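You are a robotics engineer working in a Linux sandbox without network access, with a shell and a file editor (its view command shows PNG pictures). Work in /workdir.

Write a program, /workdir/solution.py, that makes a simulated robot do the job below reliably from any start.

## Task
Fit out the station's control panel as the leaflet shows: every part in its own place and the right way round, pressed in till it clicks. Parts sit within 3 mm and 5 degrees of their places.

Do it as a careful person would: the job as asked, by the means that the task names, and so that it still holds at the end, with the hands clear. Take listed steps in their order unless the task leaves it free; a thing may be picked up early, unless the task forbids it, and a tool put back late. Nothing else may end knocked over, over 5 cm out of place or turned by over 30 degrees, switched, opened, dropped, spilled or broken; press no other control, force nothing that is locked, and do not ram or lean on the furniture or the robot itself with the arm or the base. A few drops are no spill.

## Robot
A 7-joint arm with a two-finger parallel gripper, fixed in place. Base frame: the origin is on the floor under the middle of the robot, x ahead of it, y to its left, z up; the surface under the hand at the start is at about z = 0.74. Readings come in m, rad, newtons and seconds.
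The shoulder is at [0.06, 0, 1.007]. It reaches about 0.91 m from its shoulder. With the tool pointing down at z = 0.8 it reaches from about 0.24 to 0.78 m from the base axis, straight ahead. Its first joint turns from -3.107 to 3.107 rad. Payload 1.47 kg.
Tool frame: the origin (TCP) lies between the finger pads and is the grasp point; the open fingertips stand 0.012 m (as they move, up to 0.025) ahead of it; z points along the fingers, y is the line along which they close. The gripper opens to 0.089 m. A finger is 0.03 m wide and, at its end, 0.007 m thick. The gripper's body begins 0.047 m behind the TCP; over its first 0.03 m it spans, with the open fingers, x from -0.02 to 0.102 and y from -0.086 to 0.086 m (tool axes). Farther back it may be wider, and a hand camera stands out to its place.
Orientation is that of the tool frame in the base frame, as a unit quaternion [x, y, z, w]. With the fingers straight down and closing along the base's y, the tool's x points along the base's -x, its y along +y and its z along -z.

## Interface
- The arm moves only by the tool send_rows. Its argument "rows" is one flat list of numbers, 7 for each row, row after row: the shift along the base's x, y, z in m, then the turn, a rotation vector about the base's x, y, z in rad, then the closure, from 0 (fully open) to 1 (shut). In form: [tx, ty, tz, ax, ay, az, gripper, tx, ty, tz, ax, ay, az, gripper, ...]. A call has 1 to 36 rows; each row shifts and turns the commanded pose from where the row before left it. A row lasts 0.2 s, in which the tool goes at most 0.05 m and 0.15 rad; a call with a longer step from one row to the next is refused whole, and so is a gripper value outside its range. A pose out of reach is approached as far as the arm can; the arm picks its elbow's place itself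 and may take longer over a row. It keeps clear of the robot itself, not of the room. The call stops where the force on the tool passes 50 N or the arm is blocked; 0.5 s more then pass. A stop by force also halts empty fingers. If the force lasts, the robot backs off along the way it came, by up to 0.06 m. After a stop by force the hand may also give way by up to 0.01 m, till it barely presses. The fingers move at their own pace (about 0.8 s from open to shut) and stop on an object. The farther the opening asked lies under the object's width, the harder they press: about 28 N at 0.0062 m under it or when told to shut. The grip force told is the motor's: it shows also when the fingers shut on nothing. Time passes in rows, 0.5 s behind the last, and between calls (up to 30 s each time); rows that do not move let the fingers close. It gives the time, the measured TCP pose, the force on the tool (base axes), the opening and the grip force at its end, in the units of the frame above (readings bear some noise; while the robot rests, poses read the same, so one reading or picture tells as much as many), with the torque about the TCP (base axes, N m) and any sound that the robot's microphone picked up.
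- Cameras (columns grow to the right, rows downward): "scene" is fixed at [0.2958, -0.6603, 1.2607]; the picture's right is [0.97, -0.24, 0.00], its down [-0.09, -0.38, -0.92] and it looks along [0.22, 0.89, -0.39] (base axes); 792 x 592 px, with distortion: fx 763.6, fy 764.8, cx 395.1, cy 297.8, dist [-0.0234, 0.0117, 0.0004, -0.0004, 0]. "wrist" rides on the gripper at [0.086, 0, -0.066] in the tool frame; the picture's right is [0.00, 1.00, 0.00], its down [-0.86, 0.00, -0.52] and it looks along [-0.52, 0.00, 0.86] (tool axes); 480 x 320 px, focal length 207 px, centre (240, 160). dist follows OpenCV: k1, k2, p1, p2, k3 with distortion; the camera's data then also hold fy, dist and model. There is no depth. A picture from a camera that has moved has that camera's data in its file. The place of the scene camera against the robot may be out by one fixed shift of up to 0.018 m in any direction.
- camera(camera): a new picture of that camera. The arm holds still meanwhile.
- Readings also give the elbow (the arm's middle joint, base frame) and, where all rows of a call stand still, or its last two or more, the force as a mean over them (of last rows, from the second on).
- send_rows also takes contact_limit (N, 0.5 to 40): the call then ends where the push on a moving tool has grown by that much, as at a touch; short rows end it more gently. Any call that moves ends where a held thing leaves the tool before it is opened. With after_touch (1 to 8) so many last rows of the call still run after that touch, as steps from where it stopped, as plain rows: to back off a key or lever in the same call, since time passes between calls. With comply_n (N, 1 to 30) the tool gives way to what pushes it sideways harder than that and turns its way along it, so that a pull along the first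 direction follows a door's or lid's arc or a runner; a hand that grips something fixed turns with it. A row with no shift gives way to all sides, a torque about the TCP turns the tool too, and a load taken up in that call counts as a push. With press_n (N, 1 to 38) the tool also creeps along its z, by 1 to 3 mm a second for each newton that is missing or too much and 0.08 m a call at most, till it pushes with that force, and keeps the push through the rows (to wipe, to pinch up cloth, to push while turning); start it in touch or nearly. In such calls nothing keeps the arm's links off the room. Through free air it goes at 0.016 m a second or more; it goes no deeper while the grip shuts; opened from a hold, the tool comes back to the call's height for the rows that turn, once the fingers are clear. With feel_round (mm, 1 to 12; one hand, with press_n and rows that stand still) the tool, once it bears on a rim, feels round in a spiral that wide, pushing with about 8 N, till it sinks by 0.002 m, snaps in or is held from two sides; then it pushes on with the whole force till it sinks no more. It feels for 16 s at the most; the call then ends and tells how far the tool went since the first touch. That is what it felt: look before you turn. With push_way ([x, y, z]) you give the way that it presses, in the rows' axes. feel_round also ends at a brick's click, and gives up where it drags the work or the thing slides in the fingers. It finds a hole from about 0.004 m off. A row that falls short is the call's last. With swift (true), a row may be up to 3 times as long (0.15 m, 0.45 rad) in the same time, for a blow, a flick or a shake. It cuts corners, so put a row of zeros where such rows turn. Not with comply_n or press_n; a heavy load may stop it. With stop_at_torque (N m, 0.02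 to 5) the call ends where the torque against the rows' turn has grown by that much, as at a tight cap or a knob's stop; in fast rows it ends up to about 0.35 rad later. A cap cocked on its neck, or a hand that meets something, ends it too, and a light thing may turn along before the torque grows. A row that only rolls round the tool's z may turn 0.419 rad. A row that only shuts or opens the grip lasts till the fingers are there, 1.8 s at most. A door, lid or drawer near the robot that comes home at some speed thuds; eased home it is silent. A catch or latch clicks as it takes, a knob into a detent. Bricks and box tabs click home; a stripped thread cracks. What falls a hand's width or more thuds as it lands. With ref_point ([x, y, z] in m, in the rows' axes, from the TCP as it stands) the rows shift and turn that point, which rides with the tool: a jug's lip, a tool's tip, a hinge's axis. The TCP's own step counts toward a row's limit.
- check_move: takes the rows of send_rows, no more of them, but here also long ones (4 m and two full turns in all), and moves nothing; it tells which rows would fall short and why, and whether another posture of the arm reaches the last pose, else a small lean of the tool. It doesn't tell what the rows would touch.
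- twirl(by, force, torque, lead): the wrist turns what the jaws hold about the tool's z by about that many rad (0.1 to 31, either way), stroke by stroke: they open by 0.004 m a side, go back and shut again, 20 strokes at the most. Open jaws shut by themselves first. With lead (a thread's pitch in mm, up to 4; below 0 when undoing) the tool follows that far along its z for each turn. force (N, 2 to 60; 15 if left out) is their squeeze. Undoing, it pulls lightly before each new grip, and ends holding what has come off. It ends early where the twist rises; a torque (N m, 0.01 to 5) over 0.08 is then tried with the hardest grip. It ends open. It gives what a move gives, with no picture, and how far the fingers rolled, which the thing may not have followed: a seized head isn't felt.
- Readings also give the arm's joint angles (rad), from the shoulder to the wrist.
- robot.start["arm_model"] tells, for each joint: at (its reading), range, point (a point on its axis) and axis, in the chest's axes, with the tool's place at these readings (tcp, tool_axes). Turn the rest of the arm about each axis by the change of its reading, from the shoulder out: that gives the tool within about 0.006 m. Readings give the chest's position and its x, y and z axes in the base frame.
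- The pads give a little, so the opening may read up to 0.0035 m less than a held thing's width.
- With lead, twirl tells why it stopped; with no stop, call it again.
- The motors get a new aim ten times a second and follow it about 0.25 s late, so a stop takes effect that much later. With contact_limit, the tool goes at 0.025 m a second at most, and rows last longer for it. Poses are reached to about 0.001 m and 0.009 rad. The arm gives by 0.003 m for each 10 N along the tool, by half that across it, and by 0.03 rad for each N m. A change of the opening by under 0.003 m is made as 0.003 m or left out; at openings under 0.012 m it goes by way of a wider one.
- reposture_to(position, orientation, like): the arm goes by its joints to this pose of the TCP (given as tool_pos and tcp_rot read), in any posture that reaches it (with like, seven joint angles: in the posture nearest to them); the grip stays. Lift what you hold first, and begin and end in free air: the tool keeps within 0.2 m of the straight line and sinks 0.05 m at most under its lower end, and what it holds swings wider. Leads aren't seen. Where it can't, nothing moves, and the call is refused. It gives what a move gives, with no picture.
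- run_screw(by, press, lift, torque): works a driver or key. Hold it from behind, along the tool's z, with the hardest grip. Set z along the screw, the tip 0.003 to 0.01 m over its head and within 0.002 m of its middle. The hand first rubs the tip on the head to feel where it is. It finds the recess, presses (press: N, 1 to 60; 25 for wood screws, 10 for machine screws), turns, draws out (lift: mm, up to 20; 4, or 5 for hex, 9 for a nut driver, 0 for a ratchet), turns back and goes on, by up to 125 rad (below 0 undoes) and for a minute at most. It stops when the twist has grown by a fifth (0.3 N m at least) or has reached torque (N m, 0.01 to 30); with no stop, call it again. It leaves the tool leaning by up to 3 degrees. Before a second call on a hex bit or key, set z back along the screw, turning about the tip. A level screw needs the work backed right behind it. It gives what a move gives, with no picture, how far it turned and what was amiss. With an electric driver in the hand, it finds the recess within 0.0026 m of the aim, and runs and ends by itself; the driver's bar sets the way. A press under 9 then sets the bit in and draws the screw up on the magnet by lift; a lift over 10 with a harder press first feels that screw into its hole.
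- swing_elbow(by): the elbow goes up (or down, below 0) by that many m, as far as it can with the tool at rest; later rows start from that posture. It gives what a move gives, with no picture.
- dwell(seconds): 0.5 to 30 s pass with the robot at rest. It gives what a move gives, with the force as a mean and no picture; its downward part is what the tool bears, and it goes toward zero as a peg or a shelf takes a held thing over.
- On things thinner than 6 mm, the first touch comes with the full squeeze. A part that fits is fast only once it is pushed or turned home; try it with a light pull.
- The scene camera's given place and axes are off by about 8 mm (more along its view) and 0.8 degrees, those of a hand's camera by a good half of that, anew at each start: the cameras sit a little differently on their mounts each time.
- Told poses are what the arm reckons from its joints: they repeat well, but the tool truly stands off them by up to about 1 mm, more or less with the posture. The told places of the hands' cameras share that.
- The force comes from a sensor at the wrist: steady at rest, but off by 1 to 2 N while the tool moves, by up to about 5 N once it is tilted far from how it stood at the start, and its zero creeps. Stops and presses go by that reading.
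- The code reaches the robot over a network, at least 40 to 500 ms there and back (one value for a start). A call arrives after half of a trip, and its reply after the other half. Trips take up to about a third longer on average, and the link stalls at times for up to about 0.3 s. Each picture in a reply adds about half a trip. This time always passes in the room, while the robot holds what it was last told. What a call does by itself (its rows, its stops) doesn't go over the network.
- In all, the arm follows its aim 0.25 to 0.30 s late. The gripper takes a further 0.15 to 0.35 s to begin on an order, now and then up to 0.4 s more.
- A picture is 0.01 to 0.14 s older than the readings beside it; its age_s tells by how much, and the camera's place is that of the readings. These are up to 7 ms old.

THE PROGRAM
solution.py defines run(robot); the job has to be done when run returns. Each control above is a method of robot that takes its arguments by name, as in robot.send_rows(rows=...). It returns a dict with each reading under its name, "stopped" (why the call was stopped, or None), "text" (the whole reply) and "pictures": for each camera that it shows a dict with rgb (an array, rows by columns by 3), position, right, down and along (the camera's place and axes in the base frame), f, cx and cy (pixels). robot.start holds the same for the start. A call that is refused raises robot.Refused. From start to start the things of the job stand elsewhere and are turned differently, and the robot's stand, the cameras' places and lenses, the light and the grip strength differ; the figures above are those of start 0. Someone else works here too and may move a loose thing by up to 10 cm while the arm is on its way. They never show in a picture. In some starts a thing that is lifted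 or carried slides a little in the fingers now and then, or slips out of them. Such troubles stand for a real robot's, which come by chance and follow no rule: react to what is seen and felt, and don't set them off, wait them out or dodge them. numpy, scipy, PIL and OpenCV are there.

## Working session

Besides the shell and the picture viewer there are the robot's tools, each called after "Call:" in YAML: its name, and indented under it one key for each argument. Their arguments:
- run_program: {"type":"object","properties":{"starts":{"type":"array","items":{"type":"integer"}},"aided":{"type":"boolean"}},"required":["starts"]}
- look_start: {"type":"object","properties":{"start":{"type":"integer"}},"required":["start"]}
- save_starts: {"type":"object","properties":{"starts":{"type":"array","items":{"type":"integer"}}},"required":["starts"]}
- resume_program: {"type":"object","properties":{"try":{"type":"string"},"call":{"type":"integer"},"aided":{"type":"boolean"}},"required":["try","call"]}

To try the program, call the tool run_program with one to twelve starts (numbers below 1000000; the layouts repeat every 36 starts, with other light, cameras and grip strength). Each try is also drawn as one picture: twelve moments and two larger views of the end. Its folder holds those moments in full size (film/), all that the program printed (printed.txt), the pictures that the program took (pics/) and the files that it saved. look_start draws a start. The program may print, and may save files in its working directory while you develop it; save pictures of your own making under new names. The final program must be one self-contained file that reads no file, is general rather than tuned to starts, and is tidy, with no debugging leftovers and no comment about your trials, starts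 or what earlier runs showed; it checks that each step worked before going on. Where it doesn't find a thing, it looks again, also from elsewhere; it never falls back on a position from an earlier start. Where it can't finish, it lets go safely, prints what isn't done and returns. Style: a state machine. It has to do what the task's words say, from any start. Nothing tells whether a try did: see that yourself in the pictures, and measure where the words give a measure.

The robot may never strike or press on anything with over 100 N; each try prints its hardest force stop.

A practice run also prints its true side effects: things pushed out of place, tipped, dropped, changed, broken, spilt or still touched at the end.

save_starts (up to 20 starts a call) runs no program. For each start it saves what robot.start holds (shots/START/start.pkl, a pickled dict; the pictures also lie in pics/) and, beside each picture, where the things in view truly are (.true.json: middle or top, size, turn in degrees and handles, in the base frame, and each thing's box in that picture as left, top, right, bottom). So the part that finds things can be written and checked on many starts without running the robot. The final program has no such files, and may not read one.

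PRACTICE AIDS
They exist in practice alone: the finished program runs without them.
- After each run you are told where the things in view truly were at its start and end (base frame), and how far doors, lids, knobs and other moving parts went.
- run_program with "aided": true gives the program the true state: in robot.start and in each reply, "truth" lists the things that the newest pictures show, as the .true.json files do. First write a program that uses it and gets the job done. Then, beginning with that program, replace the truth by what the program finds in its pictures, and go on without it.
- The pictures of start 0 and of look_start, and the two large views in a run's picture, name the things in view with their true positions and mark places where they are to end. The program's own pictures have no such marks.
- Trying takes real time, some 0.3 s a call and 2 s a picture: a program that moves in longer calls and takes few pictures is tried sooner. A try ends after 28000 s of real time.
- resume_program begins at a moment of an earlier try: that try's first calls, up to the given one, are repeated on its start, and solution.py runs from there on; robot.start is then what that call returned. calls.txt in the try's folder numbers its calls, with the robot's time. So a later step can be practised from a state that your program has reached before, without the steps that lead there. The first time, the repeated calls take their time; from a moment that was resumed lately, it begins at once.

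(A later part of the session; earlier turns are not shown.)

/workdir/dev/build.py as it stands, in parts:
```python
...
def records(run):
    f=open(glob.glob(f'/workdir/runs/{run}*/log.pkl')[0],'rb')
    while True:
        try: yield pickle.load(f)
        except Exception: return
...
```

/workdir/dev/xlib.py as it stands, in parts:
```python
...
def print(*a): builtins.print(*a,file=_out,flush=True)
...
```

```bash
cd /workdir && cat src/h_plan.py; cat dev/dv.py dev/pic.py dev/pic2.py dev/build.py dev/wrap.py dev/sum.py dev/seg.sh
```

```text
# ---------------------------------------------------------------- planning

HOVER = 0.055
Grasp = namedtuple('Grasp', 'tool width opening hold')
Move = namedtuple('Move', 'part grasp place')


def grasps(shape, closing, approaches):
    """Grasps in a part's frame that close along one of its axes; hold tells how well the pads cover it."""
    lo, hi = shape.lo[0], shape.hi[0]
    centre, width = np.where(closing, shape.middle, (lo + hi) / 2), np.abs(closing) @ shape.size
    face = (lo + hi) / 2 + (hi - lo) * ((np.indices((9, 9, 9)).reshape(3, -1).T + 0.5) / 9 - 0.5)
    face_area = np.prod((hi - lo)[closing == 0])
    tips = np.array([(side, 0, depth) for side in range(-9, 10, 3) for depth in np.arange(-10.5, 11, 1.5)]) * MM
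    out = []
    for approach, across in itertools.product(approaches, (closing, -closing)):
        R = np.array([np.cross(across, approach), across, approach]).T
        x, _, z = ((face - centre) @ R - tips[:, None]).transpose(2, 0, 1)
        covered = np.sqrt(face_area * np.mean((np.abs(x) < 0.014) & (z < 0) & (z > -0.036), 1))
        inside = tips[:, 2] - ((shape.corners - centre) @ approach).min()
        for tip, size in zip(tips[inside < 0.04], covered[inside < 0.04]):
            if size > 0.008:
                tool = pose(R, centre + R @ tip - approach * fingertip_reach(width))
                hold = 2 * min(size / 0.024, 1) - abs(tip[0]) / 0.03
                out += [Grasp(tool, width, width + 2 * gap, hold + bonus) for gap, bonus in ((0.007, 0.6), (0.0035, 0))]
    return out


def leaning(up, toward, degrees):
    return [-up * np.cos(a) - toward * np.sin(a) for a in np.radians(degrees)]


def turning_grasps(shape, up, goal):
    """Grasps with which a part's side goal can be brought to the top."""
    return grasps(shape, np.cross(up, goal), leaning(up, goal, (30, 35, 45, 55, 60)))


def shifting_grasps(shape, up):
    level = [axis for axis in np.eye(3) if axis @ up == 0]
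    return [grasp for closing in level
            for grasp in grasps(shape, closing, leaning(up, np.cross(up, closing), (0, -20, 20, -35, 35, -50, 50)))]


def above_bench(candidates, T):
    """The grasps that keep the hand off the bench with the part at this pose."""
    tools = T @ np.array([grasp.tool for grasp in candidates])
    kinds, keep = np.array([grasp.opening for grasp in candidates]), np.zeros(len(candidates), bool)
    for opening in np.unique(kinds):
        same = kinds == opening
        boxes = placed(hand_solids(opening, candidates[np.argmax(same)].width), tools[same])
        keep[same] = lowest(boxes) > BENCH_Z + 2 * MM
    return list(itertools.compress(candidates, keep))


class Planner:
    """Chooses grasps, and places on the bench."""

    def __init__(self, arm, scene):
        self.arm, self.scene = arm, scene

    def comfort(self, candidates, tools, obstacles, least_room):
        """How good it is to come down to each tool pose with its grasp: -inf without reach or room."""
        postures, reached = self.arm.solve(tools)
        reached &= self.arm.solve(shifted(tools, UP * HOVER))[1]
        kinds, room = np.array([grasp.opening for grasp in candidates]), np.full(len(tools), -1.0)
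        for opening in np.unique(kinds[reached]):
            same = reached & (kinds == opening)
            boxes = with_arm(self.arm, postures[same], hand_solids(opening, candidates[np.argmax(same)].width))
            room[same] = np.minimum(clearance(boxes, obstacles), lowest(boxes[:, :len(body_boxes())]) - BENCH_Z)
        return np.where(room > least_room, 2 * np.minimum(room / 0.01, 1) - strain(postures), -np.inf)

    def ranked(self, part, candidates, poses, least_room):
        """The grasps that work with the part at each of the poses, the best first."""
        obstacles = self.scene.obstacles(part)
        for T in poses:
            candidates = candidates and above_bench(candidates, T)
        if not candidates:
            return []
        tools = np.array([grasp.tool for grasp in candidates])
        merit = np.array([grasp.hold for grasp in candidates])
        for T in poses:
            merit += self.comfort(candidates, T @ tools, obstacles, least_room) / len(poses)
        return [candidates[i] for i in np.argsort(-merit) if np.isfinite(merit[i])]

    def works(self, part, grasp, T):
        """Whether there is reach and room for a grasp with the part at this pose."""
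        return bool(self.ranked(part, [grasp], [shifted(T, UP * MM)], 0.5 * MM))

    def plugging_grasps(self, part):
        """Grasps from above, rather with the camera on the side where the panel is still empty."""
        return [grasp._replace(hold=grasp.hold + grasp.tool[0, 0]) for grasp in grasps(part.shape, EY, [-UP])]

    def next_grasps(self, part, up):
        """A few grasps, one of which has to work for a part to get on from resting with this side up."""
        if up @ UP > 0:
            return self.ranked(part, self.plugging_grasps(part), [self.scene.seat_of(part)], MM)[:1]
        goal = EX if up @ UP < 0 else UP
        found = turning_grasps(part.shape, up, goal)
        for side in up, goal:
            found = above_bench(found, resting(part.shape, side, 0, (0, 0)))
        kinds = {tuple(grasp.tool[:3, :3].ravel()): grasp for grasp in sorted(found, key=lambda grasp: grasp.hold)}
        return list(kinds.values())

    def free_spots(self, part, near):
        """Spots on the bench with room round them, in easy reach and not far from a point."""
        scene = self.scene
        points = scene.grid[::4, ::4].reshape(-1, 3)
        points = points[scene.margin_on_bench(points) > 0.045]
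        radius = np.linalg.norm(points - scene.shoulder, axis=1)
        boxes = scene.obstacles(part)
        local = np.einsum('bij,nbj->nbi', boxes[:, :3], points[:, None] + UP * 0.01 - boxes[:, 3])
        free = np.linalg.norm(np.maximum(np.abs(local) - boxes[:, 4], 0), axis=2).min(1)
        merit = np.minimum(free, 0.09) - 0.12 * np.linalg.norm(points - near, axis=1)
        merit[free < np.linalg.norm(part.shape.size) / 2] = -np.inf
        order = np.argsort(-merit)[:np.isfinite(merit).sum()]
        rings = [order[(radius[order] > low) & (radius[order] <= low + 0.09)][:9] for low in (0.33, 0.42, 0.51, 0.6)]
        return list(points[np.concatenate(rings)])

    def place_for(self, part, grasp, up, near, least_room, drop=0.0):
        """Where to set a part down, held so and with this side up, so that it can be taken on from there."""
        spots = self.free_spots(part, near)
        if not spots:
            return None
        obstacles = self.scene.obstacles(part)
        poses = np.array([resting(part.shape, up, yaw, at) for at in spots for yaw in np.radians(np.arange(0, 360, 15))])
        merit = self.comfort([grasp] * len(poses), shifted(poses, UP * drop) @ grasp.tool, obstacles, least_room)
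        poses, merit = poses[np.isfinite(merit)], merit[np.isfinite(merit)]
        if not len(poses):
            return None
        onward = [self.comfort([other] * len(poses), poses @ other.tool, obstacles, least_room)
                  for other in self.next_grasps(part, up)]
        merit += np.max(onward or 0, 0) - 2 * np.linalg.norm(poses[:, :3, 3] - near, axis=1)
        return shifted(poses[np.argmax(merit)], UP * drop) if np.isfinite(merit.max()) else None

    def any_place(self, part, grasp, near):
        """Where to set a part down however it is held: upright if possible, and from as low as possible."""
        for drop in 0, 0.002, 0.005, 0.01, 0.02:
            for up in UP, EX, -EX, EY, -EY, -UP:
                if above_bench([grasp], shifted(resting(part.shape, up, 0, (0, 0)), UP * drop)):
                    place = self.place_for(part, grasp, up, near, 2 * MM, drop)
                    if place is not None:
                        return place
        return None

    def setting_down(self, part, candidates, up, least_room):
        candidates = above_bench(candidates, resting(part.shape, up, 0, (0, 0)))
        tried = set()
        for grasp in self.ranked(part, candidates, [part.pose], least_room):
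            kind = tuple(grasp.tool[:3, :3].ravel())
            if kind not in tried:
                tried.add(kind)
                place = self.place_for(part, grasp, up, part.middle, 0.006)
                if place is not None:
                    return Move(part, grasp, place)
        return None

    def progress(self, part, least_room):
        """A move that plugs the part in (its place is None) or brings it a quarter turn nearer to upright."""
        up = upper_side(part.pose)
        if up @ UP > 0:
            found = self.ranked(part, self.plugging_grasps(part), [part.pose, self.scene.seat_of(part)], least_room)
            return Move(part, found[0], None) if found else None
        for goal in (EX, -EX) if up @ UP < 0 else (UP,):
            move = self.setting_down(part, turning_grasps(part.shape, up, goal), goal, least_room)
            if move:
                return move
        return None

    def shifting(self, part, least_room):
        up = upper_side(part.pose)
        return self.setting_down(part, shifting_grasps(part.shape, up), up, least_room)

    def next_move(self, part):
        """The next move for a part's sake; a neighbour is moved if there is no other way."""
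        for least_room in 3 * MM, 1.2 * MM:
            move = self.progress(part, least_room) or (part is not self.scene.card and self.shifting(part, least_room))
            if move:
                return move
        others = [other for other in self.scene.loose if other.pose is not None and other not in (part, self.scene.card)]
        for other in sorted(others, key=lambda other: np.linalg.norm(other.middle - part.middle))[:4]:
            move = self.shifting(other, 2 * MM)
            if move:
                return move
        return None
import sys,pickle,json,time,glob,os
sys.path.insert(0,'/workdir/dev')
from mont import mont
def note(*a): print(*[np.round(x,3).tolist() if isinstance(x,(float,np.ndarray,np.floating,tuple)) else x for x in a])
for _f in sorted(glob.glob('/workdir/src/*.py')): exec(compile(open(_f).read(),_f,'exec'))
np.set_printoptions(suppress=True,precision=4,linewidth=170)
def mkview(r,mount,cam='wrist'):
    st=r.get('state',r); p=r['pictures'][cam]
    if cam=='scene':
        p=dict(p); K=np.array([[p['f'],0,p['cx']],[0,p['fy'],p['cy']],[0,0,1]]); K2=K.copy(); K2[1,1]=p['f']
        p['rgb']=cv2.undistort(p['rgb'],K,np.array(p['dist']),None,K2)
    return View(p,pose(Rotation.from_quat(st['tcp_rot']).as_matrix(),st['tool_pos']),st['gripper_width'],mount)
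def draw(v,items,sc=3,crop=None,found=False,gamma=0.75,blockers=()):
    im=cv2.resize((255*(np.clip(v.raw,0,255)/255)**gamma).astype(np.uint8)[...,::-1],None,fx=sc,fy=sc,interpolation=cv2.INTER_CUBIC); im=np.ascontiguousarray(im); P=[]
    for sh,T in items:
        o=Outline(v,sh,T,blockers)
        if not len(o.points): continue
        px=v.project(carry(T,o.points))[0]; P.append(px)
        o.search(T,2); e=o.errors(T)[0]
        for q,ee,tr in zip(px,e,o.trust):
            cv2.circle(im,tuple(int(round(a)) for a in (q+.5)*sc-.5),1 if sc>2 else 0,(0,255,0) if abs(ee)<0.7 and tr>0.1 else (255,0,255),-1)
    if crop and P:
        c=(np.vstack(P).min(0)+np.vstack(P).max(0))/2*sc; im=cv2.getRectSubPix(im,(crop,crop),(float(round(c[0]))+.5,float(round(c[1]))+.5))
    return im
def fit_dims(groups,shape,iters=(3,2,2,1.5,1.5),free_mount=None,on_bench=True):
    """groups: list of [views,T]; frees all box faces; returns lo,hi offsets"""
    B=len(shape.lo); N=6*B+6*len(groups)+6
    tot=np.zeros(6*B)
    for reach in iters:
        H=np.zeros((N,N)); g=np.zeros(N)
        for gi,(views,T) in enumerate(groups):
            for v in views:
                o=Outline(v,shape,T,(),on_bench)
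                if len(o.points)<5: continue
                o.search(T,reach); e,w_,gr=o.errors(T); w=o.trust*robust(e,1.2*reach)
                J=np.zeros((len(e),N)); gl=gr@T[:3,:3]; side=shape.edge_side[o.index]; ow=shape.edge_owner[o.index]
                for k in range(3):
                    m=np.flatnonzero(side[:,k]!=0); J[m,ow[m]*6+k+3*(side[m,k]>0)]=gl[m,k]
                J[:,6*B+6*gi:6*B+6*gi+6]=np.c_[gr,np.cross(w_-T[:3,3],gr)]
                if free_mount is not None:
                    lo=carry(inverse(v.camera),w_); lg=gr@v.camera[:3,:3]; J[:,-6:]=np.c_[-lg,-np.cross(lo,lg)]
                H+=J.T@(J*w[:,None]); g+=J.T@(w*e)
        info=np.diag(H)[:6*B].copy()
        pr=np.r_[np.full(6*B,1/0.002**2),np.full(N-6*B,1/0.05**2)]
        if free_mount is not None:
            for gi in range(len(groups)): pr[6*B+6*gi+2:6*B+6*gi+5]=1e14
        g[:6*B]+=pr[:6*B]*tot
        s=-np.linalg.solve(H+np.diag(pr),g); tot+=s[:6*B]; d=s[:6*B].reshape(B,2,3)
        thin=(shape.hi-shape.lo)<0.2*MM; d[:,0][thin]=d[:,1][thin]
        shape.lo+=d[:,0]; shape.hi+=d[:,1]
        sd=shape.edge_side; shape.edge_point+=np.where(sd<0,d[shape.edge_owner,0],0)+np.where(sd>0,d[shape.edge_owner,1],0)
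        for gi,gp in enumerate(groups): gp[1]=nudged(gp[1],s[6*B+6*gi:6*B+6*gi+6],gp[1][:3,3])
        if free_mount is not None: free_mount[:]=free_mount@pose(turn(s[-3:]),s[-6:-3])
    sg=(1/np.sqrt(info+1)).reshape(B,2,3)
    for b in range(B):
        print(b,COLOUR_NAMES[shape.colour[b]],' | '.join(' '.join(f'{a[b,k]*1000:7.2f}'+('?' if sg[b,j,k]>0.0004 else ' ') for j,a in enumerate((shape.lo,shape.hi))) for k in range(3)))
from build import records
_W=open('/workdir/dev/wrap.py').read(); exec(_W[_W.index('def _restore'):_W.index('def mark')])
def mark(*a): pass
_RC={}
def recs(run):
    if run not in _RC: _RC[run]=list(records(run))
    return _RC[run]
class FakeRobot:
    class Refused(Exception): pass
    def __init__(s,st): s.start=st
def at(run,n,kind='pic'):
    """job and view at picture n (or job at state n)"""
    R=recs(run); job=Job(FakeRobot(R[0][2])); r=[r for r in R if r[0]==kind and r[1]==n][-1]; _restore(job,r[3])
    if kind!='pic': return job
    v=View(r[2]['wrist'],job.hand.tool,job.hand.opening,job.hand.mount); job.scene.prepare(v); return job,v
from dv import *
ims=[]
for a in sys.argv[1:]:
    run,n=a.split(':'); job,v=at(run,int(n)); p=job.move.part
    T=v.tool@job.held if job.held is not None else p.pose
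    im=draw(v,[] if T is None else [(p.shape,T)],2); cv2.putText(im,a,(4,16),0,0.6,(0,255,255),1); ims.append(im)
mont(ims,'v/a.png',2,1)
from dv import *
ims=[]
for a in sys.argv[1:]:
    run,n=a.split(':'); job,v=at(run,int(n)); p=job.move.part; sc=job.scene
    held,sh=fit_held(v,p.shape,job.held); T=v.tool@held
    asm=sc.assembly(p); P,s2=fit_edges([v],asm,sc.panel,ON_PANEL,(3,2,1.5),[(p.shape,T)])
    c=v.project(carry(T,p.shape.middle*[1,1,0.3]))[0]*6
    for items in ([],[(p.shape,T)]):
        im=draw(v,items,6)
        if items:
            o=Outline(v,asm,P,[(p.shape,T)])
            for q in v.project(carry(P,o.points))[0]: cv2.circle(im,tuple(int(round(x)) for x in (q+.5)*6-.5),1,(0,255,255),-1)
        im=cv2.getRectSubPix(im,(900,720),(float(round(c[0]))+.5,float(round(c[1]))+.5)); cv2.putText(im,a,(4,16),0,0.6,(0,255,255),1); ims.append(im)
mont(ims,'v/a.png',2,1)
"""build.py dev [stop] | resume RUN CALL [STATE] [stop] | final"""
import sys,glob,re,pickle,base64
src=''.join(open(f).read() for f in sorted(glob.glob('/workdir/src/*.py')))
def records(run):
    f=open(glob.glob(f'/workdir/runs/{run}*/log.pkl')[0],'rb')
    while True:
        try: yield pickle.load(f)
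        except Exception: return
if __name__=='__main__':
    mode=sys.argv[1]
    if mode=='final':
        src=re.sub(r'(?m)^ *(note|mark)\(.*\n','',src).replace(' as trouble:',':')
    else:
        first,res,stop=0,None,0
        if mode=='resume':
            R=list(records(sys.argv[2])); first=int(sys.argv[3])
            st=[r for r in R if r[0]=='state' and r[1]==first and (len(sys.argv)<5 or sys.argv[4] in('-',r[2]))][0]
            res=base64.b64encode(pickle.dumps(dict(st[3],state=st[2],start=R[0][2]))).decode()
            if len(sys.argv)>5: stop=int(sys.argv[5])
        elif len(sys.argv)>2: stop=int(sys.argv[2])
        src+=f'\n_FIRST={first}; _STOP={stop}; _RESUME={res!r}\n'+open('/workdir/dev/wrap.py').read()
    compile(src,'s','exec'); open('/workdir/solution.py','w').write(src)


# ================= development harness
import pickle as _pk, time as _tm, traceback as _tb, base64 as _b64
_out=open('out.txt','w'); _log=open('log.pkl','wb'); _N=[_FIRST]; _T0=_tm.time(); _CLK=[0]
def _f(x):
    if isinstance(x,(float,np.floating)): return f'{x:.4g}' if abs(x)<0.1 else f'{x:.2f}'
    if isinstance(x,(tuple,list,np.ndarray)): return '['+' '.join(_f(y) if not isinstance(y,(float,np.floating)) else f'{round(float(y),3):g}' for y in x)+']'
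    return str(x)
def note(*a): print('   ',*map(_f,a),file=_out,flush=True)
def _snap(job):
    s=job.scene; P=s.parts
    return dict(parts=[{k:v for k,v in vars(p).items() if k not in('shape','host','solid','seat','depth','name','colour')} for p in P],
        scene={k:getattr(s,k) for k in('panel','leaflet','holder','bench','gain')},mount=job.hand.mount.copy(),closure=job.hand.closure,aim=job.hand.aim,
        job={k:v for k,v in vars(job).items() if k not in('hand','arm','scene','planner','views','move')},
        move=job.move and (P.index(job.move.part),tuple(job.move.grasp),job.move.place),reply={k:v for k,v in job.hand.reply.items() if k not in('pictures','truth')})
def _restore(job,d):
    for p,v in zip(job.scene.parts,d['parts']): vars(p).update(v)
    vars(job.scene).update(d['scene']); job.hand.mount[:]=d['mount']; job.hand.closure=d['closure']; vars(job).update(d['job']); job.hand.reply=d['reply']; job.hand.aim=d['aim']
    if d['move']: job.move=Move(job.scene.parts[d['move'][0]],Grasp(*d['move'][1]),d['move'][2])
def mark(job,state):
    print(f'#{_N[0]} {state.__name__} t={_CLK[0]:.0f} real={_tm.time()-_T0:.0f}',file=_out,flush=True)
    _pk.dump(('state',_N[0],state.__name__,_snap(job)),_log); _log.flush()
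    if _STOP and state.__name__=='choose' and sum(p.fitted for p in job.scene.parts)>=_STOP: raise SystemExit
class _Rob:
    def __init__(s,r): s.r=r; s.start=r.start; s.Refused=r.Refused; s.job=None
    def __getattr__(s,name):
        def f(**k):
            _N[0]+=1; r=getattr(s.r,name)(**k); _CLK[0]=r.get('clock',_CLK[0])
            if name=='camera':
                _pk.dump(('pic',_N[0],r['pictures'],_snap(s.job)),_log); _log.flush()
            else: _pk.dump(('call',_N[0],name,k,{a:b for a,b in r.items() if a not in('pictures','truth')}),_log)
            if r.get('heard') and r['heard']!='snap': note('SOUND',r['heard'])
            return r
        return f
def run(robot):
    rob=_Rob(robot); snap=_RESUME and _pk.loads(_b64.b64decode(_RESUME))
    if snap: rob.start=snap['start']
    _pk.dump(('start',0,{k:v for k,v in rob.start.items() if k!='pictures'}),_log)
    job=rob.job=Job(rob); state='find_panel'
    if snap: _restore(job,snap); state=snap['state']
    try: job.run(getattr(job,state))
    except SystemExit: pass
    except Exception: print(_tb.format_exc(),file=_out,flush=True); raise
    finally: _log.flush()
"""one token per state, with faults spelled out"""
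import sys,glob,re
for run in sys.argv[1:]:
  for f in sorted(glob.glob(f'/workdir/runs/{run}*/out.txt')):
    L=open(f).read().split('\n'); out=[]; cur=None
    for l in L:
        m=re.match(r'#(\d+) (\w+)',l)
        if m:
            n,s=m.groups(); call=n
            t={'choose':'','inspect':'i','take':'t','set_down':'s','align':'a','plug':'p','release':'R'}.get(s,f' <{s}{n}>'); out.append(t)
        elif l.startswith('    move '):
            nm=l[9:].split(' [')[0].replace('terminal block of the ','t.').replace(' module','').replace(' fuse carrier','').replace(' ','')[:7]
            if nm!=cur: out.insert(len(out)-1,f' |{nm}#{call}:'); cur=nm
        elif 'FAULT' in l: out.append('!'+l.split('(',1)[1][1:34]+'!')
        elif l.startswith('    feel'): out.append('f')
        elif l.startswith('    missing'): out.append('{miss '+l[12:][-22:]+'}')
        elif 'SOUND' in l: out.append('{'+l[10:]+'}')
        elif 'Traceback' in l or 'Error' in l: out.append(l)
    print(f.split('/')[-2],''.join(out),[l for l in L if l.startswith('#')][-1],'\n')
#!/bin/bash
# seg.sh RUN FROM TO
awk -v a=$2 -v b=$3 '/^#/{n=substr($1,2)+0} n>=a&&n<b' /workdir/runs/$1/out.txt | grep -v ' choose t=' | sed -E 's/ real=[0-9]+//; s/^ +/ /; s/([0-9]\.[0-9][0-9])[0-9]/\1/g' | cut -c1-220
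```

```bash
cd /workdir && cat src/i_job.py; ls runs; ls runs/011_start0 | head
```

```text
# ---------------------------------------------------------------- the job

# Where to look, in the panel's frame: x, y, and for close looks the hand's turn and leans.
SURVEY = ((-0.4, -0.1), (-0.3, 0.08), (-0.17, -0.13), (0, 0.06), (0.17, -0.13), (0.3, 0.08), (0.43, -0.1))
FARTHER = ((0.5, 0.15), (0.2, 0.2), (-0.2, 0.2), (-0.5, 0.15), (0, -0.16))
CLOSE_LOOKS = ((0.06, -0.02, -1.6, (0, 0.2)), (-0.05, -0.02, -1.6, (0.45, 0.2, 0)), (0, -0.02, 0, (0, 0.2)),
               (0.05, -0.02, 1.6, (0.45, 0.2, 0)), (-0.06, -0.02, 1.6, (0, 0.2)))
MOST_SETBACKS, MOST_TROUBLES = 9, 60
ALL_SIDES = (EX, EY, UP, -UP)
ON_PANEL = (0.002, 0.002, 0.002, 0.002, 0.002, 0.005)


class Job:
    """The state machine.  Each state does one step, checks it, and returns the next state."""

    def __init__(self, robot):
        self.hand, self.arm = Hand(robot), Arm(robot.start)
        self.scene = Scene(self.arm.shoulder)
        self.planner = Planner(self.arm, self.scene)
        self.bearings = [0.3, -0.3, 0.9, 0.0, -0.9, 0.6]
        self.views, self.troubles = [], 0
        self.move = self.held = self.seat = self.trouble_spot = None

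    def run(self, state):
        while state:
            mark(self, state)
            try:
                state = state()
            except (Fault, self.hand.robot.Refused) as trouble:
                note('FAULT', repr(trouble))
                state = self.recover

    # ---- moving and looking

    def travel(self, goal):
        hand = self.hand
        boxes = hand_solids(hand.opening, FULL_OPENING * (1 - hand.closure))
        if self.held is not None:
            boxes = np.vstack([boxes, placed(self.move.part.solid, self.held)])
        legs = route(self.arm, hand.aim, goal, boxes, self.scene.obstacles())
        if legs is None:
            raise Fault('no clear way')
        stopped = hand.follow(legs)
        distance, angle = gap_between(hand.tool, goal)
        note('travel', len(legs), (distance, angle), hand.posture.round(2))
        if stopped or distance > 0.008 or angle > 0.06:
            raise Fault(stopped or 'fell short')

    def rise(self, by):
        if self.hand.straight(shifted(self.hand.aim, UP * by), 0.03):
            raise Fault(self.hand.reply['stopped'])

    def look(self):
        return self.scene.prepare(self.hand.picture())

    def look_at(self, target, distance, swing=0.0, leans=(0.5, 0.35, 0.2, 0, -0.2)):
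        """A list with one view of the target, or with none if the arm can't get to one."""
        tools = [viewing(target, distance, heading(target - self.arm.shoulder) + swing, lean) for lean in leans]
        postures, reached = self.arm.solve(tools)
        reached &= clearance(with_arm(self.arm, postures, hand_solids(FULL_OPENING)), self.scene.obstacles()) > 0.015
        if not reached.any():
            return []
        self.hand.set_opening(FULL_OPENING)
        self.travel(tools[np.argmax(reached)])
        return [self.look()]

    def on_panel(self, x, y):
        return carry(self.scene.panel, np.array([x, y, 0.0]))

    def measure_grip(self, view):
        held, share = fit_held(view, self.move.part.shape, self.held)
        note('grip', 1000 * (held[:3, 3] - self.held[:3, 3]), np.degrees(turn_of(held[:3, :3] @ self.held[:3, :3].T)), share)
        if share > 0.4:
            self.held = held
            self.move = self.move._replace(grasp=self.move.grasp._replace(tool=inverse(held)))

    def let_go(self):
        """Open the fingers and rise clear of the part."""
        part, hand = self.move.part, self.hand
        part.pose, self.held = hand.tool @ self.held, None
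        hand.set_opening(self.move.grasp.opening)
        hand.rest()
        self.rise(HOVER)

    # ---- states

    def find_panel(self):
        if not self.bearings:
            return self.finish
        hand, scene, bearing = self.hand, self.scene, self.bearings.pop(0)
        self.rise(max(BENCH_Z + 0.36 - hand.tool[2, 3], MM))
        goal = viewing(scene.shoulder + 0.5 * turn(UP * bearing) @ EX, 0.46, bearing, 0.35)
        posture = self.arm.solve([goal])[0][0]
        if not hand.reposture(goal, posture):
            for between in np.linspace(hand.posture, posture, 4)[1:]:
                T = self.arm.forward(between[None])[0][0]
                hand.reposture(shifted(T, UP * max(goal[2, 3] - T[2, 3], 0)), between)
        self.views = [hand.picture()]
        T, score = match_panel(self.views[0], scene.panel_shape)
        note('panel', T[:3, 3], score)
        if score < 0.48:
            return self.find_panel
        scene.panel = T
        return self.survey

    def survey(self):
        scene = self.scene
        for x, y in SURVEY:
            self.views += self.look_at(self.on_panel(x, y), 0.28)
        scene.panel, share = fit_mount(self.views, scene.panel_shape, scene.panel, self.hand.mount, (8, 6, 5, 4, 3, 3))
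        views = [scene.prepare(view) for view in self.views]
        scene.leaflet = find_leaflet(showing(views, self.on_panel(0, 0.17), 4), scene.panel)
        note('survey', share, None if scene.leaflet is None else (inverse(scene.panel) @ scene.leaflet)[:3, 3])
        return self.calibrate

    def calibrate(self):
        scene, wide = self.scene, list(self.views)
        for x, y, swing, leans in CLOSE_LOOKS:
            self.views += self.look_at(self.on_panel(x, y), 0.21, swing, leans)
        scene.panel, share = fit_mount(self.views[1:], scene.panel_shape, scene.panel, self.hand.mount,
                                       (6, 4, 3, 2, 2, 1.5))
        note('calibrate', share, scene.panel[:3, 3])
        if share < 0.55:
            self.hand.mount[:] = np.eye(4)
            return self.find_panel
        scene.map_bench([scene.prepare(view) for view in wide])
        scene.locate([scene.prepare(view) for view in self.views], (EX,))
        self.views = []
        return self.choose

    def choose(self):
        scene = self.scene
        for part in scene.loose:
            part.given_up = part.setbacks > MOST_SETBACKS or bool(part.host and part.host.given_up)
        if not scene.loose:
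            return self.finish
        part = scene.loose[0]
        if part.pose is None or any(other.last_seen is not None for other in scene.lost):
            return self.search
        self.move = self.planner.next_move(part)
        part.setbacks += 0.3 if self.move else 2
        if self.move is None:
            self.trouble_spot = part.middle
            return self.search
        return self.inspect

    def hover(self):
        part, grasp, _ = self.move
        note('move', part.name, upper_side(part.pose), 'plug' if self.move.place is None else upper_side(self.move.place), grasp.hold)
        self.hand.set_opening(grasp.opening)
        self.travel(shifted(part.pose @ grasp.tool, UP * HOVER))

    def inspect(self):
        scene, part, believed = self.scene, self.move.part, self.move.part.pose
        self.hover()
        views = [self.look()]
        scene.review(views, part)
        if not scene.refit(views, part) or any(other.last_seen is not None for other in scene.lost):
            return self.choose
        distance, angle = gap_between(believed, part.pose)
        if distance > 0.005 or angle > 0.15:
            return self.choose
        if not self.planner.works(part, self.move.grasp, part.pose):
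            return self.choose
        return self.take

    def take(self):
        (part, grasp, _), hand = self.move, self.hand
        goal = part.pose @ grasp.tool
        hand.follow([([shifted(goal, UP * 0.045), goal], 0.005)], contact_limit=6)
        note('down', 1000 * (hand.tool[:3, 3] - goal[:3, 3]), gap_between(hand.tool, goal)[1])
        if gap_between(hand.tool, goal)[0] > 3 * MM:
            raise Fault('a finger met something')
        hand.set_opening(grasp.width - 8 * MM)
        hand.rest()
        note('width', hand.opening, grasp.width, hand.reply['grasp_force'])
        if not self.is_holding():
            hand.set_opening(max(grasp.opening, hand.opening + 6 * MM))
            hand.rest()
            raise Fault('the fingers did not close on the part')
        self.held = self.centred(inverse(hand.tool) @ part.pose)
        part.pose = part.last_seen = None
        self.rise(HOVER)
        return self.align if self.move.place is None else self.set_down

    def centred(self, held):
        """How a part sits once the fingers have pushed it to their middle and square to them."""
        shape = self.move.part.shape
        face = held[:3, np.argmax(np.abs(held[1, :3]))]
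        held = spun(shape, held, np.cross(face, EY) * np.sign(face[1]))
        return shifted(held, -EY * carry(held, shape.middle)[1])

    def is_holding(self):
        width = self.move.grasp.width
        return max(width - 5 * MM, MM) < self.hand.opening < width + 3.5 * MM

    def set_down(self):
        (part, _, place), hand = self.move, self.hand
        self.travel(shifted(place @ inverse(self.held), UP * HOVER))
        view = self.look()
        self.measure_grip(view)
        if not self.planner.works(part, self.move.grasp, place):
            return self.put_away
        goal = place @ inverse(self.held)
        if not hand.follow([([shifted(goal, UP * 0.045), shifted(goal, UP * 3 * MM)], 0.005)], contact_limit=6):
            hand.straight(shifted(goal, -UP * 2 * MM), MM, contact_limit=3)
        note('placed', 1000 * (hand.tool[:3, 3] - goal[:3, 3]), bool(hand.reply['stopped']), hand.reply['wrist_force'])
        if hand.tool[2, 3] - goal[2, 3] > 6 * MM or not self.is_holding():
            raise Fault('the part did not reach the bench')
        self.let_go()
        part.pose = shifted(place, -UP * (lowest(placed(part.solid, place)) - BENCH_Z))
        return self.choose

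    def put_away(self):
        """Find a new place on the bench for the held part, to take it afresh from there."""
        part, grasp, _ = self.move
        part.setbacks += 0.5
        place = self.planner.any_place(part, grasp, self.hand.tool[:3, 3])
        if place is None or part.setbacks > 2 * MOST_SETBACKS:
            return self.finish
        self.move = Move(part, grasp, place)
        return self.set_down

    def align(self):
        """Bring the held part just over its seat, measuring both in the same picture."""
        part, hand, scene = self.move.part, self.hand, self.scene
        self.seat, assembly = scene.seat_of(part), scene.assembly(part)
        self.travel(shifted(self.seat, UP * (scene.height_round(part) + 0.012)) @ inverse(self.held))
        for _ in range(4):
            view = self.look()
            self.measure_grip(view)
            if abs(self.held[2, 2]) < np.cos(0.1) or not self.planner.works(part, self.move.grasp, scene.seat_of(part)):
                self.rise(0.02)
                return self.put_away
            panel, share = fit_edges([view], assembly, scene.panel, ON_PANEL, (3, 2, 1.5),
                                     [(part.shape, view.tool @ self.held)])
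            if share > 0.4:
                self.seat = scene.seat_of(part, panel)
            off = inverse(self.seat) @ hand.tool @ self.held
            note('seat', 1000 * (self.seat[:3, 3] - scene.seat_of(part)[:3, 3]), share, 'off', 1000 * off[:3, 3], np.degrees(turn_of(off[:3, :3])))
            if off[2, 3] < part.depth + 6 * MM and np.linalg.norm(off[:2, 3]) < MM and gap_between(off, np.eye(4))[1] < 0.02:
                break
            goal = shifted(self.seat, UP * (part.depth + 3.5 * MM)) @ inverse(self.held)
            above = shifted(goal, UP * max(hand.aim[2, 3] - goal[2, 3] - 0.005, 0))
            if hand.follow([([above, goal], 0.005)], contact_limit=6):
                raise Fault('the part met something over its seat')
        return self.plug

    def plug(self):
        """Lower the part into its socket and press ever harder till it clicks."""
        part, hand = self.move.part, self.hand
        goal = self.seat @ inverse(self.held)
        hand.clicked = False
        hand.follow([([shifted(goal, UP * (part.depth + 1.5 * MM)), shifted(goal, -UP * MM)], 0.002)], contact_limit=4)
        note('touch', 1000 * (inverse(self.seat) @ hand.tool @ self.held)[:3, 3], hand.clicked)
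        for force in 10, 18, 27, 36:
            if not hand.clicked and self.is_holding():
                hand.rest(5, press_n=force, comply_n=4)
                note('press', force, 1000 * (inverse(self.seat) @ hand.tool @ self.held)[:3, 3], np.degrees(turn_of((inverse(self.seat) @ hand.tool @ self.held)[:3, :3])), hand.reply['wrist_force'], hand.clicked)
            if force == 10 and not hand.clicked and hand.tool[2, 3] - goal[2, 3] > part.depth - 2 * MM:
                hand.rest(5, press_n=force, feel_round=3)
                note('feel', 1000 * (inverse(self.seat) @ hand.tool @ self.held)[:3, 3], hand.reply['wrist_force'], hand.clicked)
                if not hand.clicked and hand.tool[2, 3] - goal[2, 3] > part.depth - 1.5 * MM:
                    break
        if not self.is_holding():
            raise Fault('the part has left the fingers')
        hand.rest(4, press_n=1.5, comply_n=2)
        note('eased', 1000 * (inverse(self.seat) @ hand.tool @ self.held)[:3, 3], np.degrees(turn_of((inverse(self.seat) @ hand.tool @ self.held)[:3, :3])), hand.reply['wrist_force'])
        return self.release if hand.clicked else self.try_pull

    def try_pull(self):
        """No click was heard: a part that resists a light pull at its full depth is fast all the same."""
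        part, hand = self.move.part, self.hand
        deep = (hand.tool @ self.held)[2, 3] - self.seat[2, 3] < 1.5 * MM
        resists = hand.straight(shifted(hand.aim, UP * (part.depth + 0.006)), 0.002, contact_limit=9)
        note('pull', deep, resists)
        if resists and deep and self.is_holding():
            return self.release
        part.setbacks += 1
        self.rise(self.scene.height_round(part))
        return self.align if part.setbacks < MOST_SETBACKS and int(part.setbacks) % 2 else self.put_away

    def release(self):
        part, scene = self.move.part, self.scene
        self.let_go()
        view = self.look()
        scene.expect([view], part)
        match = judge([view], part.shape, self.seat)[0]
        note('verify', match)
        if match < 0:
            part.lose()
        else:
            part.pose, part.fitted = scene.seat_of(part), True
        return self.choose

    def search(self):
        """Look round where something went wrong, then over the whole bench while parts are missing."""
        scene = self.scene
        wanted = [part for part in scene.lost if part.last_seen is not None or part is scene.loose[0]]
        spots = [part.last_seen for part in wanted if part.last_seen is not None] + [self.trouble_spot]
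        spot = next((spot for spot in spots if spot is not None), scene.panel[:3, 3]) * (1, 1, 0) + UP * BENCH_Z
        views = [view for swing in (0, 0.9, -0.9) for view in self.look_at(spot, 0.29, swing)]
        scene.review(views)
        for part in scene.loose:
            if part.pose is not None and np.linalg.norm(part.middle - spot) < 0.12 and showing(views, part.middle, 3):
                scene.refit(showing(views, part.middle, 3), part)
        scene.locate(views, ALL_SIDES)
        for target in sorted((self.on_panel(x, y) for x, y in SURVEY + FARTHER), key=lambda p: np.linalg.norm(p - spot)):
            if not any(part.last_seen is not None or part in wanted for part in scene.lost):
                break
            new = self.look_at(target, 0.28)
            scene.review(new)
            views += new
            scene.locate(views, ALL_SIDES)
        for part in scene.lost:
            part.last_seen, part.setbacks = None, part.setbacks + 3
        self.trouble_spot = None
        return self.choose

    def recover(self):
        """After a fault: see whether the part is still held, and back off upward."""
        hand = self.hand
        self.troubles += 1
        if self.troubles > MOST_TROUBLES:
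            return self.finish
        hand.rest(2)
        self.trouble_spot = hand.tool[:3, 3]
        if self.move:
            self.move.part.setbacks += 0.7
        if self.held is not None and not self.is_holding():
            self.move.part.last_seen, self.held = self.trouble_spot, None
        hand.straight(shifted(hand.aim, UP * np.clip(BENCH_Z + 0.2 - hand.aim[2, 3], MM, 0.08)), 0.02)
        if self.held is not None:
            return self.align if self.move.place is None and self.move.part.setbacks < 3 else self.put_away
        return self.find_panel if self.scene.bench is None else self.search

    def finish(self):
        hand = self.hand
        undone = [part.name for part in self.scene.parts if not part.fitted]
        print('Not fitted: ' + ', '.join(undone) if undone else 'The panel is fitted out.')
        hand.straight(shifted(hand.aim, UP * np.clip(BENCH_Z + 0.25 - hand.aim[2, 3], MM, 0.1)), 0.03)
        return None


def run(robot):
    job = Job(robot)
    job.run(job.find_panel)
002_start1
004_start0
005_start0
006_start0
007_start0
008_start0
009_start0
009_start15
009_start18
009_start3
009_start6
009_start9
010_start0
011_start0
011_start1
011_start2
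011_start3
calls.txt
film
film.png
log.pkl
out.txt
pics
printed.txt
solution.py
```

```bash
cd /workdir && rm -f v/a.png; python dev/sum.py 011; dev/seg.sh 011_start0 480 520; cd dev && python pic2.py 011_start0:490 011_start0:492 2>&1 | tail -3; ls -la ../v/a.png v/a.png 2>&1
```

```text
011_start0  <find_panel0> <survey3> <calibrate17> |power#27:itsitapR |process#54:itsitapR |input#81:iitsiitsitapR |output#125:itsitapR |analogu#154:itsitapR |end#183:itsitsitapR |t.power#222:itsitsitapR |t.input#260:iiitsiiiiiiiiiiiiitsiiiiiiiiiitsiiiii |t.outpu#349:itsitsitapR |t.analo#389:itsitsitapR |memoryc#427:itapfR |relay1#443:itsitapfR |relay2#472:itsitapf <try_pull496>apf <try_pull506> <put_away508>sitapf <try_pull527> <put_away529>sitapfR |relay3#557:itsitapfR |relay4#586:itsitsitapf <try_pull621>apf <try_pull633> <put_away635>sitapf <try_pull657>R |purple#661:itsitapR |yellow#690:its <put_away697>sitsitapR |white#732:itsita <put_away751>sitapfR <finish775> #775 finish t=1805 real=1079 

011_start1  <find_panel0> <survey3> <calibrate17> |power#27:its!stopped in row 23: the held thing! <recover33> <search35>itapR |process#57:itsitsit!stopped in row 4: the held thing ! <recover84> <search86>its!the part did not reach the bench'! <recover100> <put_away102>sitapR |input#124:itsitapR |output#151:it!a finger met something')! <recover154> <search156>itsitsitapR |analogu#200:itsitapR |end#228:itsitsitapR |t.power#266:itsitapR |t.input#293:itsitsitapR |t.outpu#331:itsitsitapfR |t.analo#369:itsitsitapfR |memoryc#407:itapR |relay1#422:itsitapf <try_pull446>apf <try_pull456> <put_away458>sitapfR |relay2#483:itsitapfR |relay3#513:itsitapf <try_pull537>apfR |relay4#552:itsitapfR |purple#582:itsitsitap <try_pull621>a <put_away626>sitap <try_pull647>a <put_away652>sitapR |yellow#674:itsita{thud}!stopped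 in row 6: the held thing ! <recover691> <search693>itsitapR |white#731:itsitsitapR <finish771> #771 finish t=1634 real=1012 

011_start2  <find_panel0> <survey3> <calibrate17> |power#27:itsiiiiiiiiiiiiiitsiiiiiiiiiiiiiiii |process#107:itsitsitapR |input#145:itsitapR |output#172:its <put_away179>sitapR |analogu#201:itsitapR |end#228:its!stopped in row 18: the held thing! <recover234> <search236>itsitsitapR |t.input#282:itsitsita <put_away314>siitsiitsitsits <put_away364>siits <put_away379>siitsitsitsitsitsitsitsitsitsitsitsitsitsits |t.outpu#541:itsitapR |t.analo#568:itsitapR |memoryc#595:itapR |relay1#610:itsitsitapfR |relay2#650:itsitapR |relay3#678:itsitapR |relay4#706:itsitsitapfR |purple#748:itsitsitapR |yellow#790:itsitapR |white#817:itsitapR <finish844> #844 finish t=1894 real=1146 

011_start3  <find_panel0> <survey3> <calibrate17> |power#27:iiiiiiiiiiiiiiiiiiiiiiiiiiiiiii |process#89:i <search91>i <search99>i <search107>i <search115>i <search123>i <search131>itsi <search150>i <search158>i <search166>i <search174>i <search182>i <search190>i <search198>i <search206>i <search214>i <search222>i <search230>i <search238>i <search246>i <search254>i <search262>i <search270>i <search278>i <search286>i <search294>i <search302>i <search310>i <search318>i <search326>i |input#334:its!the part did not reach the bench'! <recover342> <put_away344>s!fell short')! <recover345> <put_away347>s!fell short')! <recover348> <put_away350>s!fell short')! <recover351> <put_away353>s!fell short')! <recover354> <put_away356>s!fell short')! <recover357> <put_away359>s!fell short')! <recover360> <put_away362>s!fell short')! <recover363> <put_away365>s!fell short')! <recover366> <put_away368>s!fell short')! <recover369> <put_away371>s!fell short')! <recover372> <put_away374>s!fell short')! <recover375>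 <put_away377>s!fell short')! <recover378> <put_away380>s!fell short')! <recover381> <put_away383>s!fell short')! <recover384> <put_away386> <finish386> #386 finish t=839 real=579 

#483 inspect t=1127
 move relay 2 [0 0 1] plug 3.56
 travel 3 [0.00 0.00] [0.74 0.94 -1.09 1.54 0.87 1.21 1.07]
 ways [3.14 1.27 1.28 2.74]
 refit relay 2 [0.00 0.02] [0 0 1] 2.25 0.90
#485 take t=1133
 down [-0.58 0.28 -0.32] 0.00715
 width 0.02 0.02 27.60
#488 align t=1140
 travel 3 [0 0.00] [2.08 0.57 -1.31 2.22 0.73 0.91 1.1]
 grip [-0.19 -0.22 0.87] [-0.34 -1.67 -0.79] 0.94
 seat [0.15 -0.40 -0.39] 0.81 off [-0.53 0.56 18.79] [-0.57 1.82 0.69]
 grip [-0.63 0.05 0.32] [-0.14 0.25 -0.38] 0.91
 seat [-0.08 -0.29 -0.30] 0.77 off [-0.62 0.73 10.18] [-0.19 -0.04 0.54]
#492 plug t=1146
 touch [-1.61 -0.41 7.68] False
 press 10 [-1.39 0.17 6.58] [-0.17 0.20 0.29] [-4.4 -0.6 8.5] False
 feel [0.37 0.04 6.68] [-1.8 -2.7 8.8] False
 eased [0.42 -0.26 6.98] [0.16 -0.16 -4.37] [2.4 -0.7 1.9]
#496 try_pull t=1168
 pull False None
#498 align t=1171
 travel 1 [0.00 0.02] [2.11 0.55 -1.32 2.24 0.69 0.86 1.18]
 grip [-0.15 -0.22 0.29] [-0.08 0.31 -0.12] 0.95
 seat [0.07 -0.04 -0.22] 0.82 off [-0.42 -0.66 18.10] [-0.12 -0.41 -1.32]
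 grip [-0.01 0.01 0.03] [0.04 0.05 0.11] 0.92
 seat [0.12 -0.06 -0.44] 0.79 off [0.26 0.22 9.38] [0.08 -0.52 -0.99]
#502 plug t=1174
 touch [-0.78 -0.06 7.57] False
 press 10 [-1.04 -0.01 7.37] [-0.21 0.21 -0.22] [-4.4 -1 9.6] False
 feel [-1.06 -0.33 6.95] [3.3 -5.9 8.6] False
 eased [-0.44 -0.19 7.56] [2.41 -0.46 -2.35] [2.6 -1.1 1.6]
#506 try_pull t=1196
 pull False None
#508 put_away t=1199
#508 set_down t=1199
 travel 3 [0.00 0.00] [1.47 0.65 -0.48 1.58 0.35 1.01 -1.97]
 grip [-1.11 0.07 0.07] [0.16 -1.55 0.43] 0.99
 placed [0.57 0.13 -1.33] False [-0.8 -0.6 2.4]
#514 inspect t=1215
 move relay 2 [0 0 1] plug 3.56
 travel 1 [0.00 0.00] [1.48 0.64 -0.47 1.6 0.34 0.98 -1.99]
 ways [3.36 1.24 1.27 2.83]
 refit relay 2 [0.00 0.01] [0 0 1] 2.44 0.92
#516 take t=1216
 down [-0.30 0.03 -0.59] 0.00365
 width 0.02 0.02 27.80
#519 align t=1224
 travel 3 [0 0.00] [2.04 0.5 -1.26 2.23 0.64 0.86 1.16]
 grip [-0.40 -0.46 0.85] [-0.66 -1.28 -0.55] 0.94
 seat [0.31 0.00 -0.21] 0.79 off [-0.35 0.26 18.10] [-0.80 1.36 0.31]
 grip [0.11 0.08 0.25] [0.01 0.11 -0.08] 0.89
 seat [0.08 -0.22 -0.44] 0.78 off [-0.62 0.29 9.98] [0.09 -0.23 -0.11]
ls: cannot access '../v/a.png': No such file or directory
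ls: cannot access 'v/a.png': No such file or directory
```

```bash
cd /workdir && python dev/pic2.py 011_start0:490 011_start0:492 2>&1 | tail -3; cat dev/mont.py; ls -la v/a.png; python - <<'E'
import sys; sys.path.insert(0,'dev')
from build import records
print([r[1] for r in records('011_start0') if r[0]=='pic' and 480<r[1]<530])
E
```

```text
import sys,cv2,numpy as np
def mont(files,out,cols=2,sc=2,crop=None):
    ims=[]
    for f in files:
        i=cv2.imread(f) if isinstance(f,str) else f
        if crop: i=i[crop[1]:crop[3],crop[0]:crop[2]]
        i=cv2.resize(i,None,fx=sc,fy=sc,interpolation=cv2.INTER_CUBIC)
        if isinstance(f,str): cv2.putText(i,f.split('/')[-1],(4,14),0,0.5,(0,255,255),1)
        ims.append(i)
    h=max(i.shape[0] for i in ims); w=max(i.shape[1] for i in ims)
    ims=[cv2.copyMakeBorder(i,0,h-i.shape[0],0,w-i.shape[1],0) for i in ims]
    while len(ims)%cols: ims.append(ims[0]*0)
    cv2.imwrite(out,np.vstack([np.hstack(ims[i:i+cols]) for i in range(0,len(ims),cols)]))
if __name__=='__main__':
    mont(sys.argv[4:],sys.argv[1],int(sys.argv[2]),float(sys.argv[3]))
-rw-r--r-- 1 agent agent 2284877 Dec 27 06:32 v/a.png
[485, 490, 492, 500, 502, 510, 516, 521, 523]
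```

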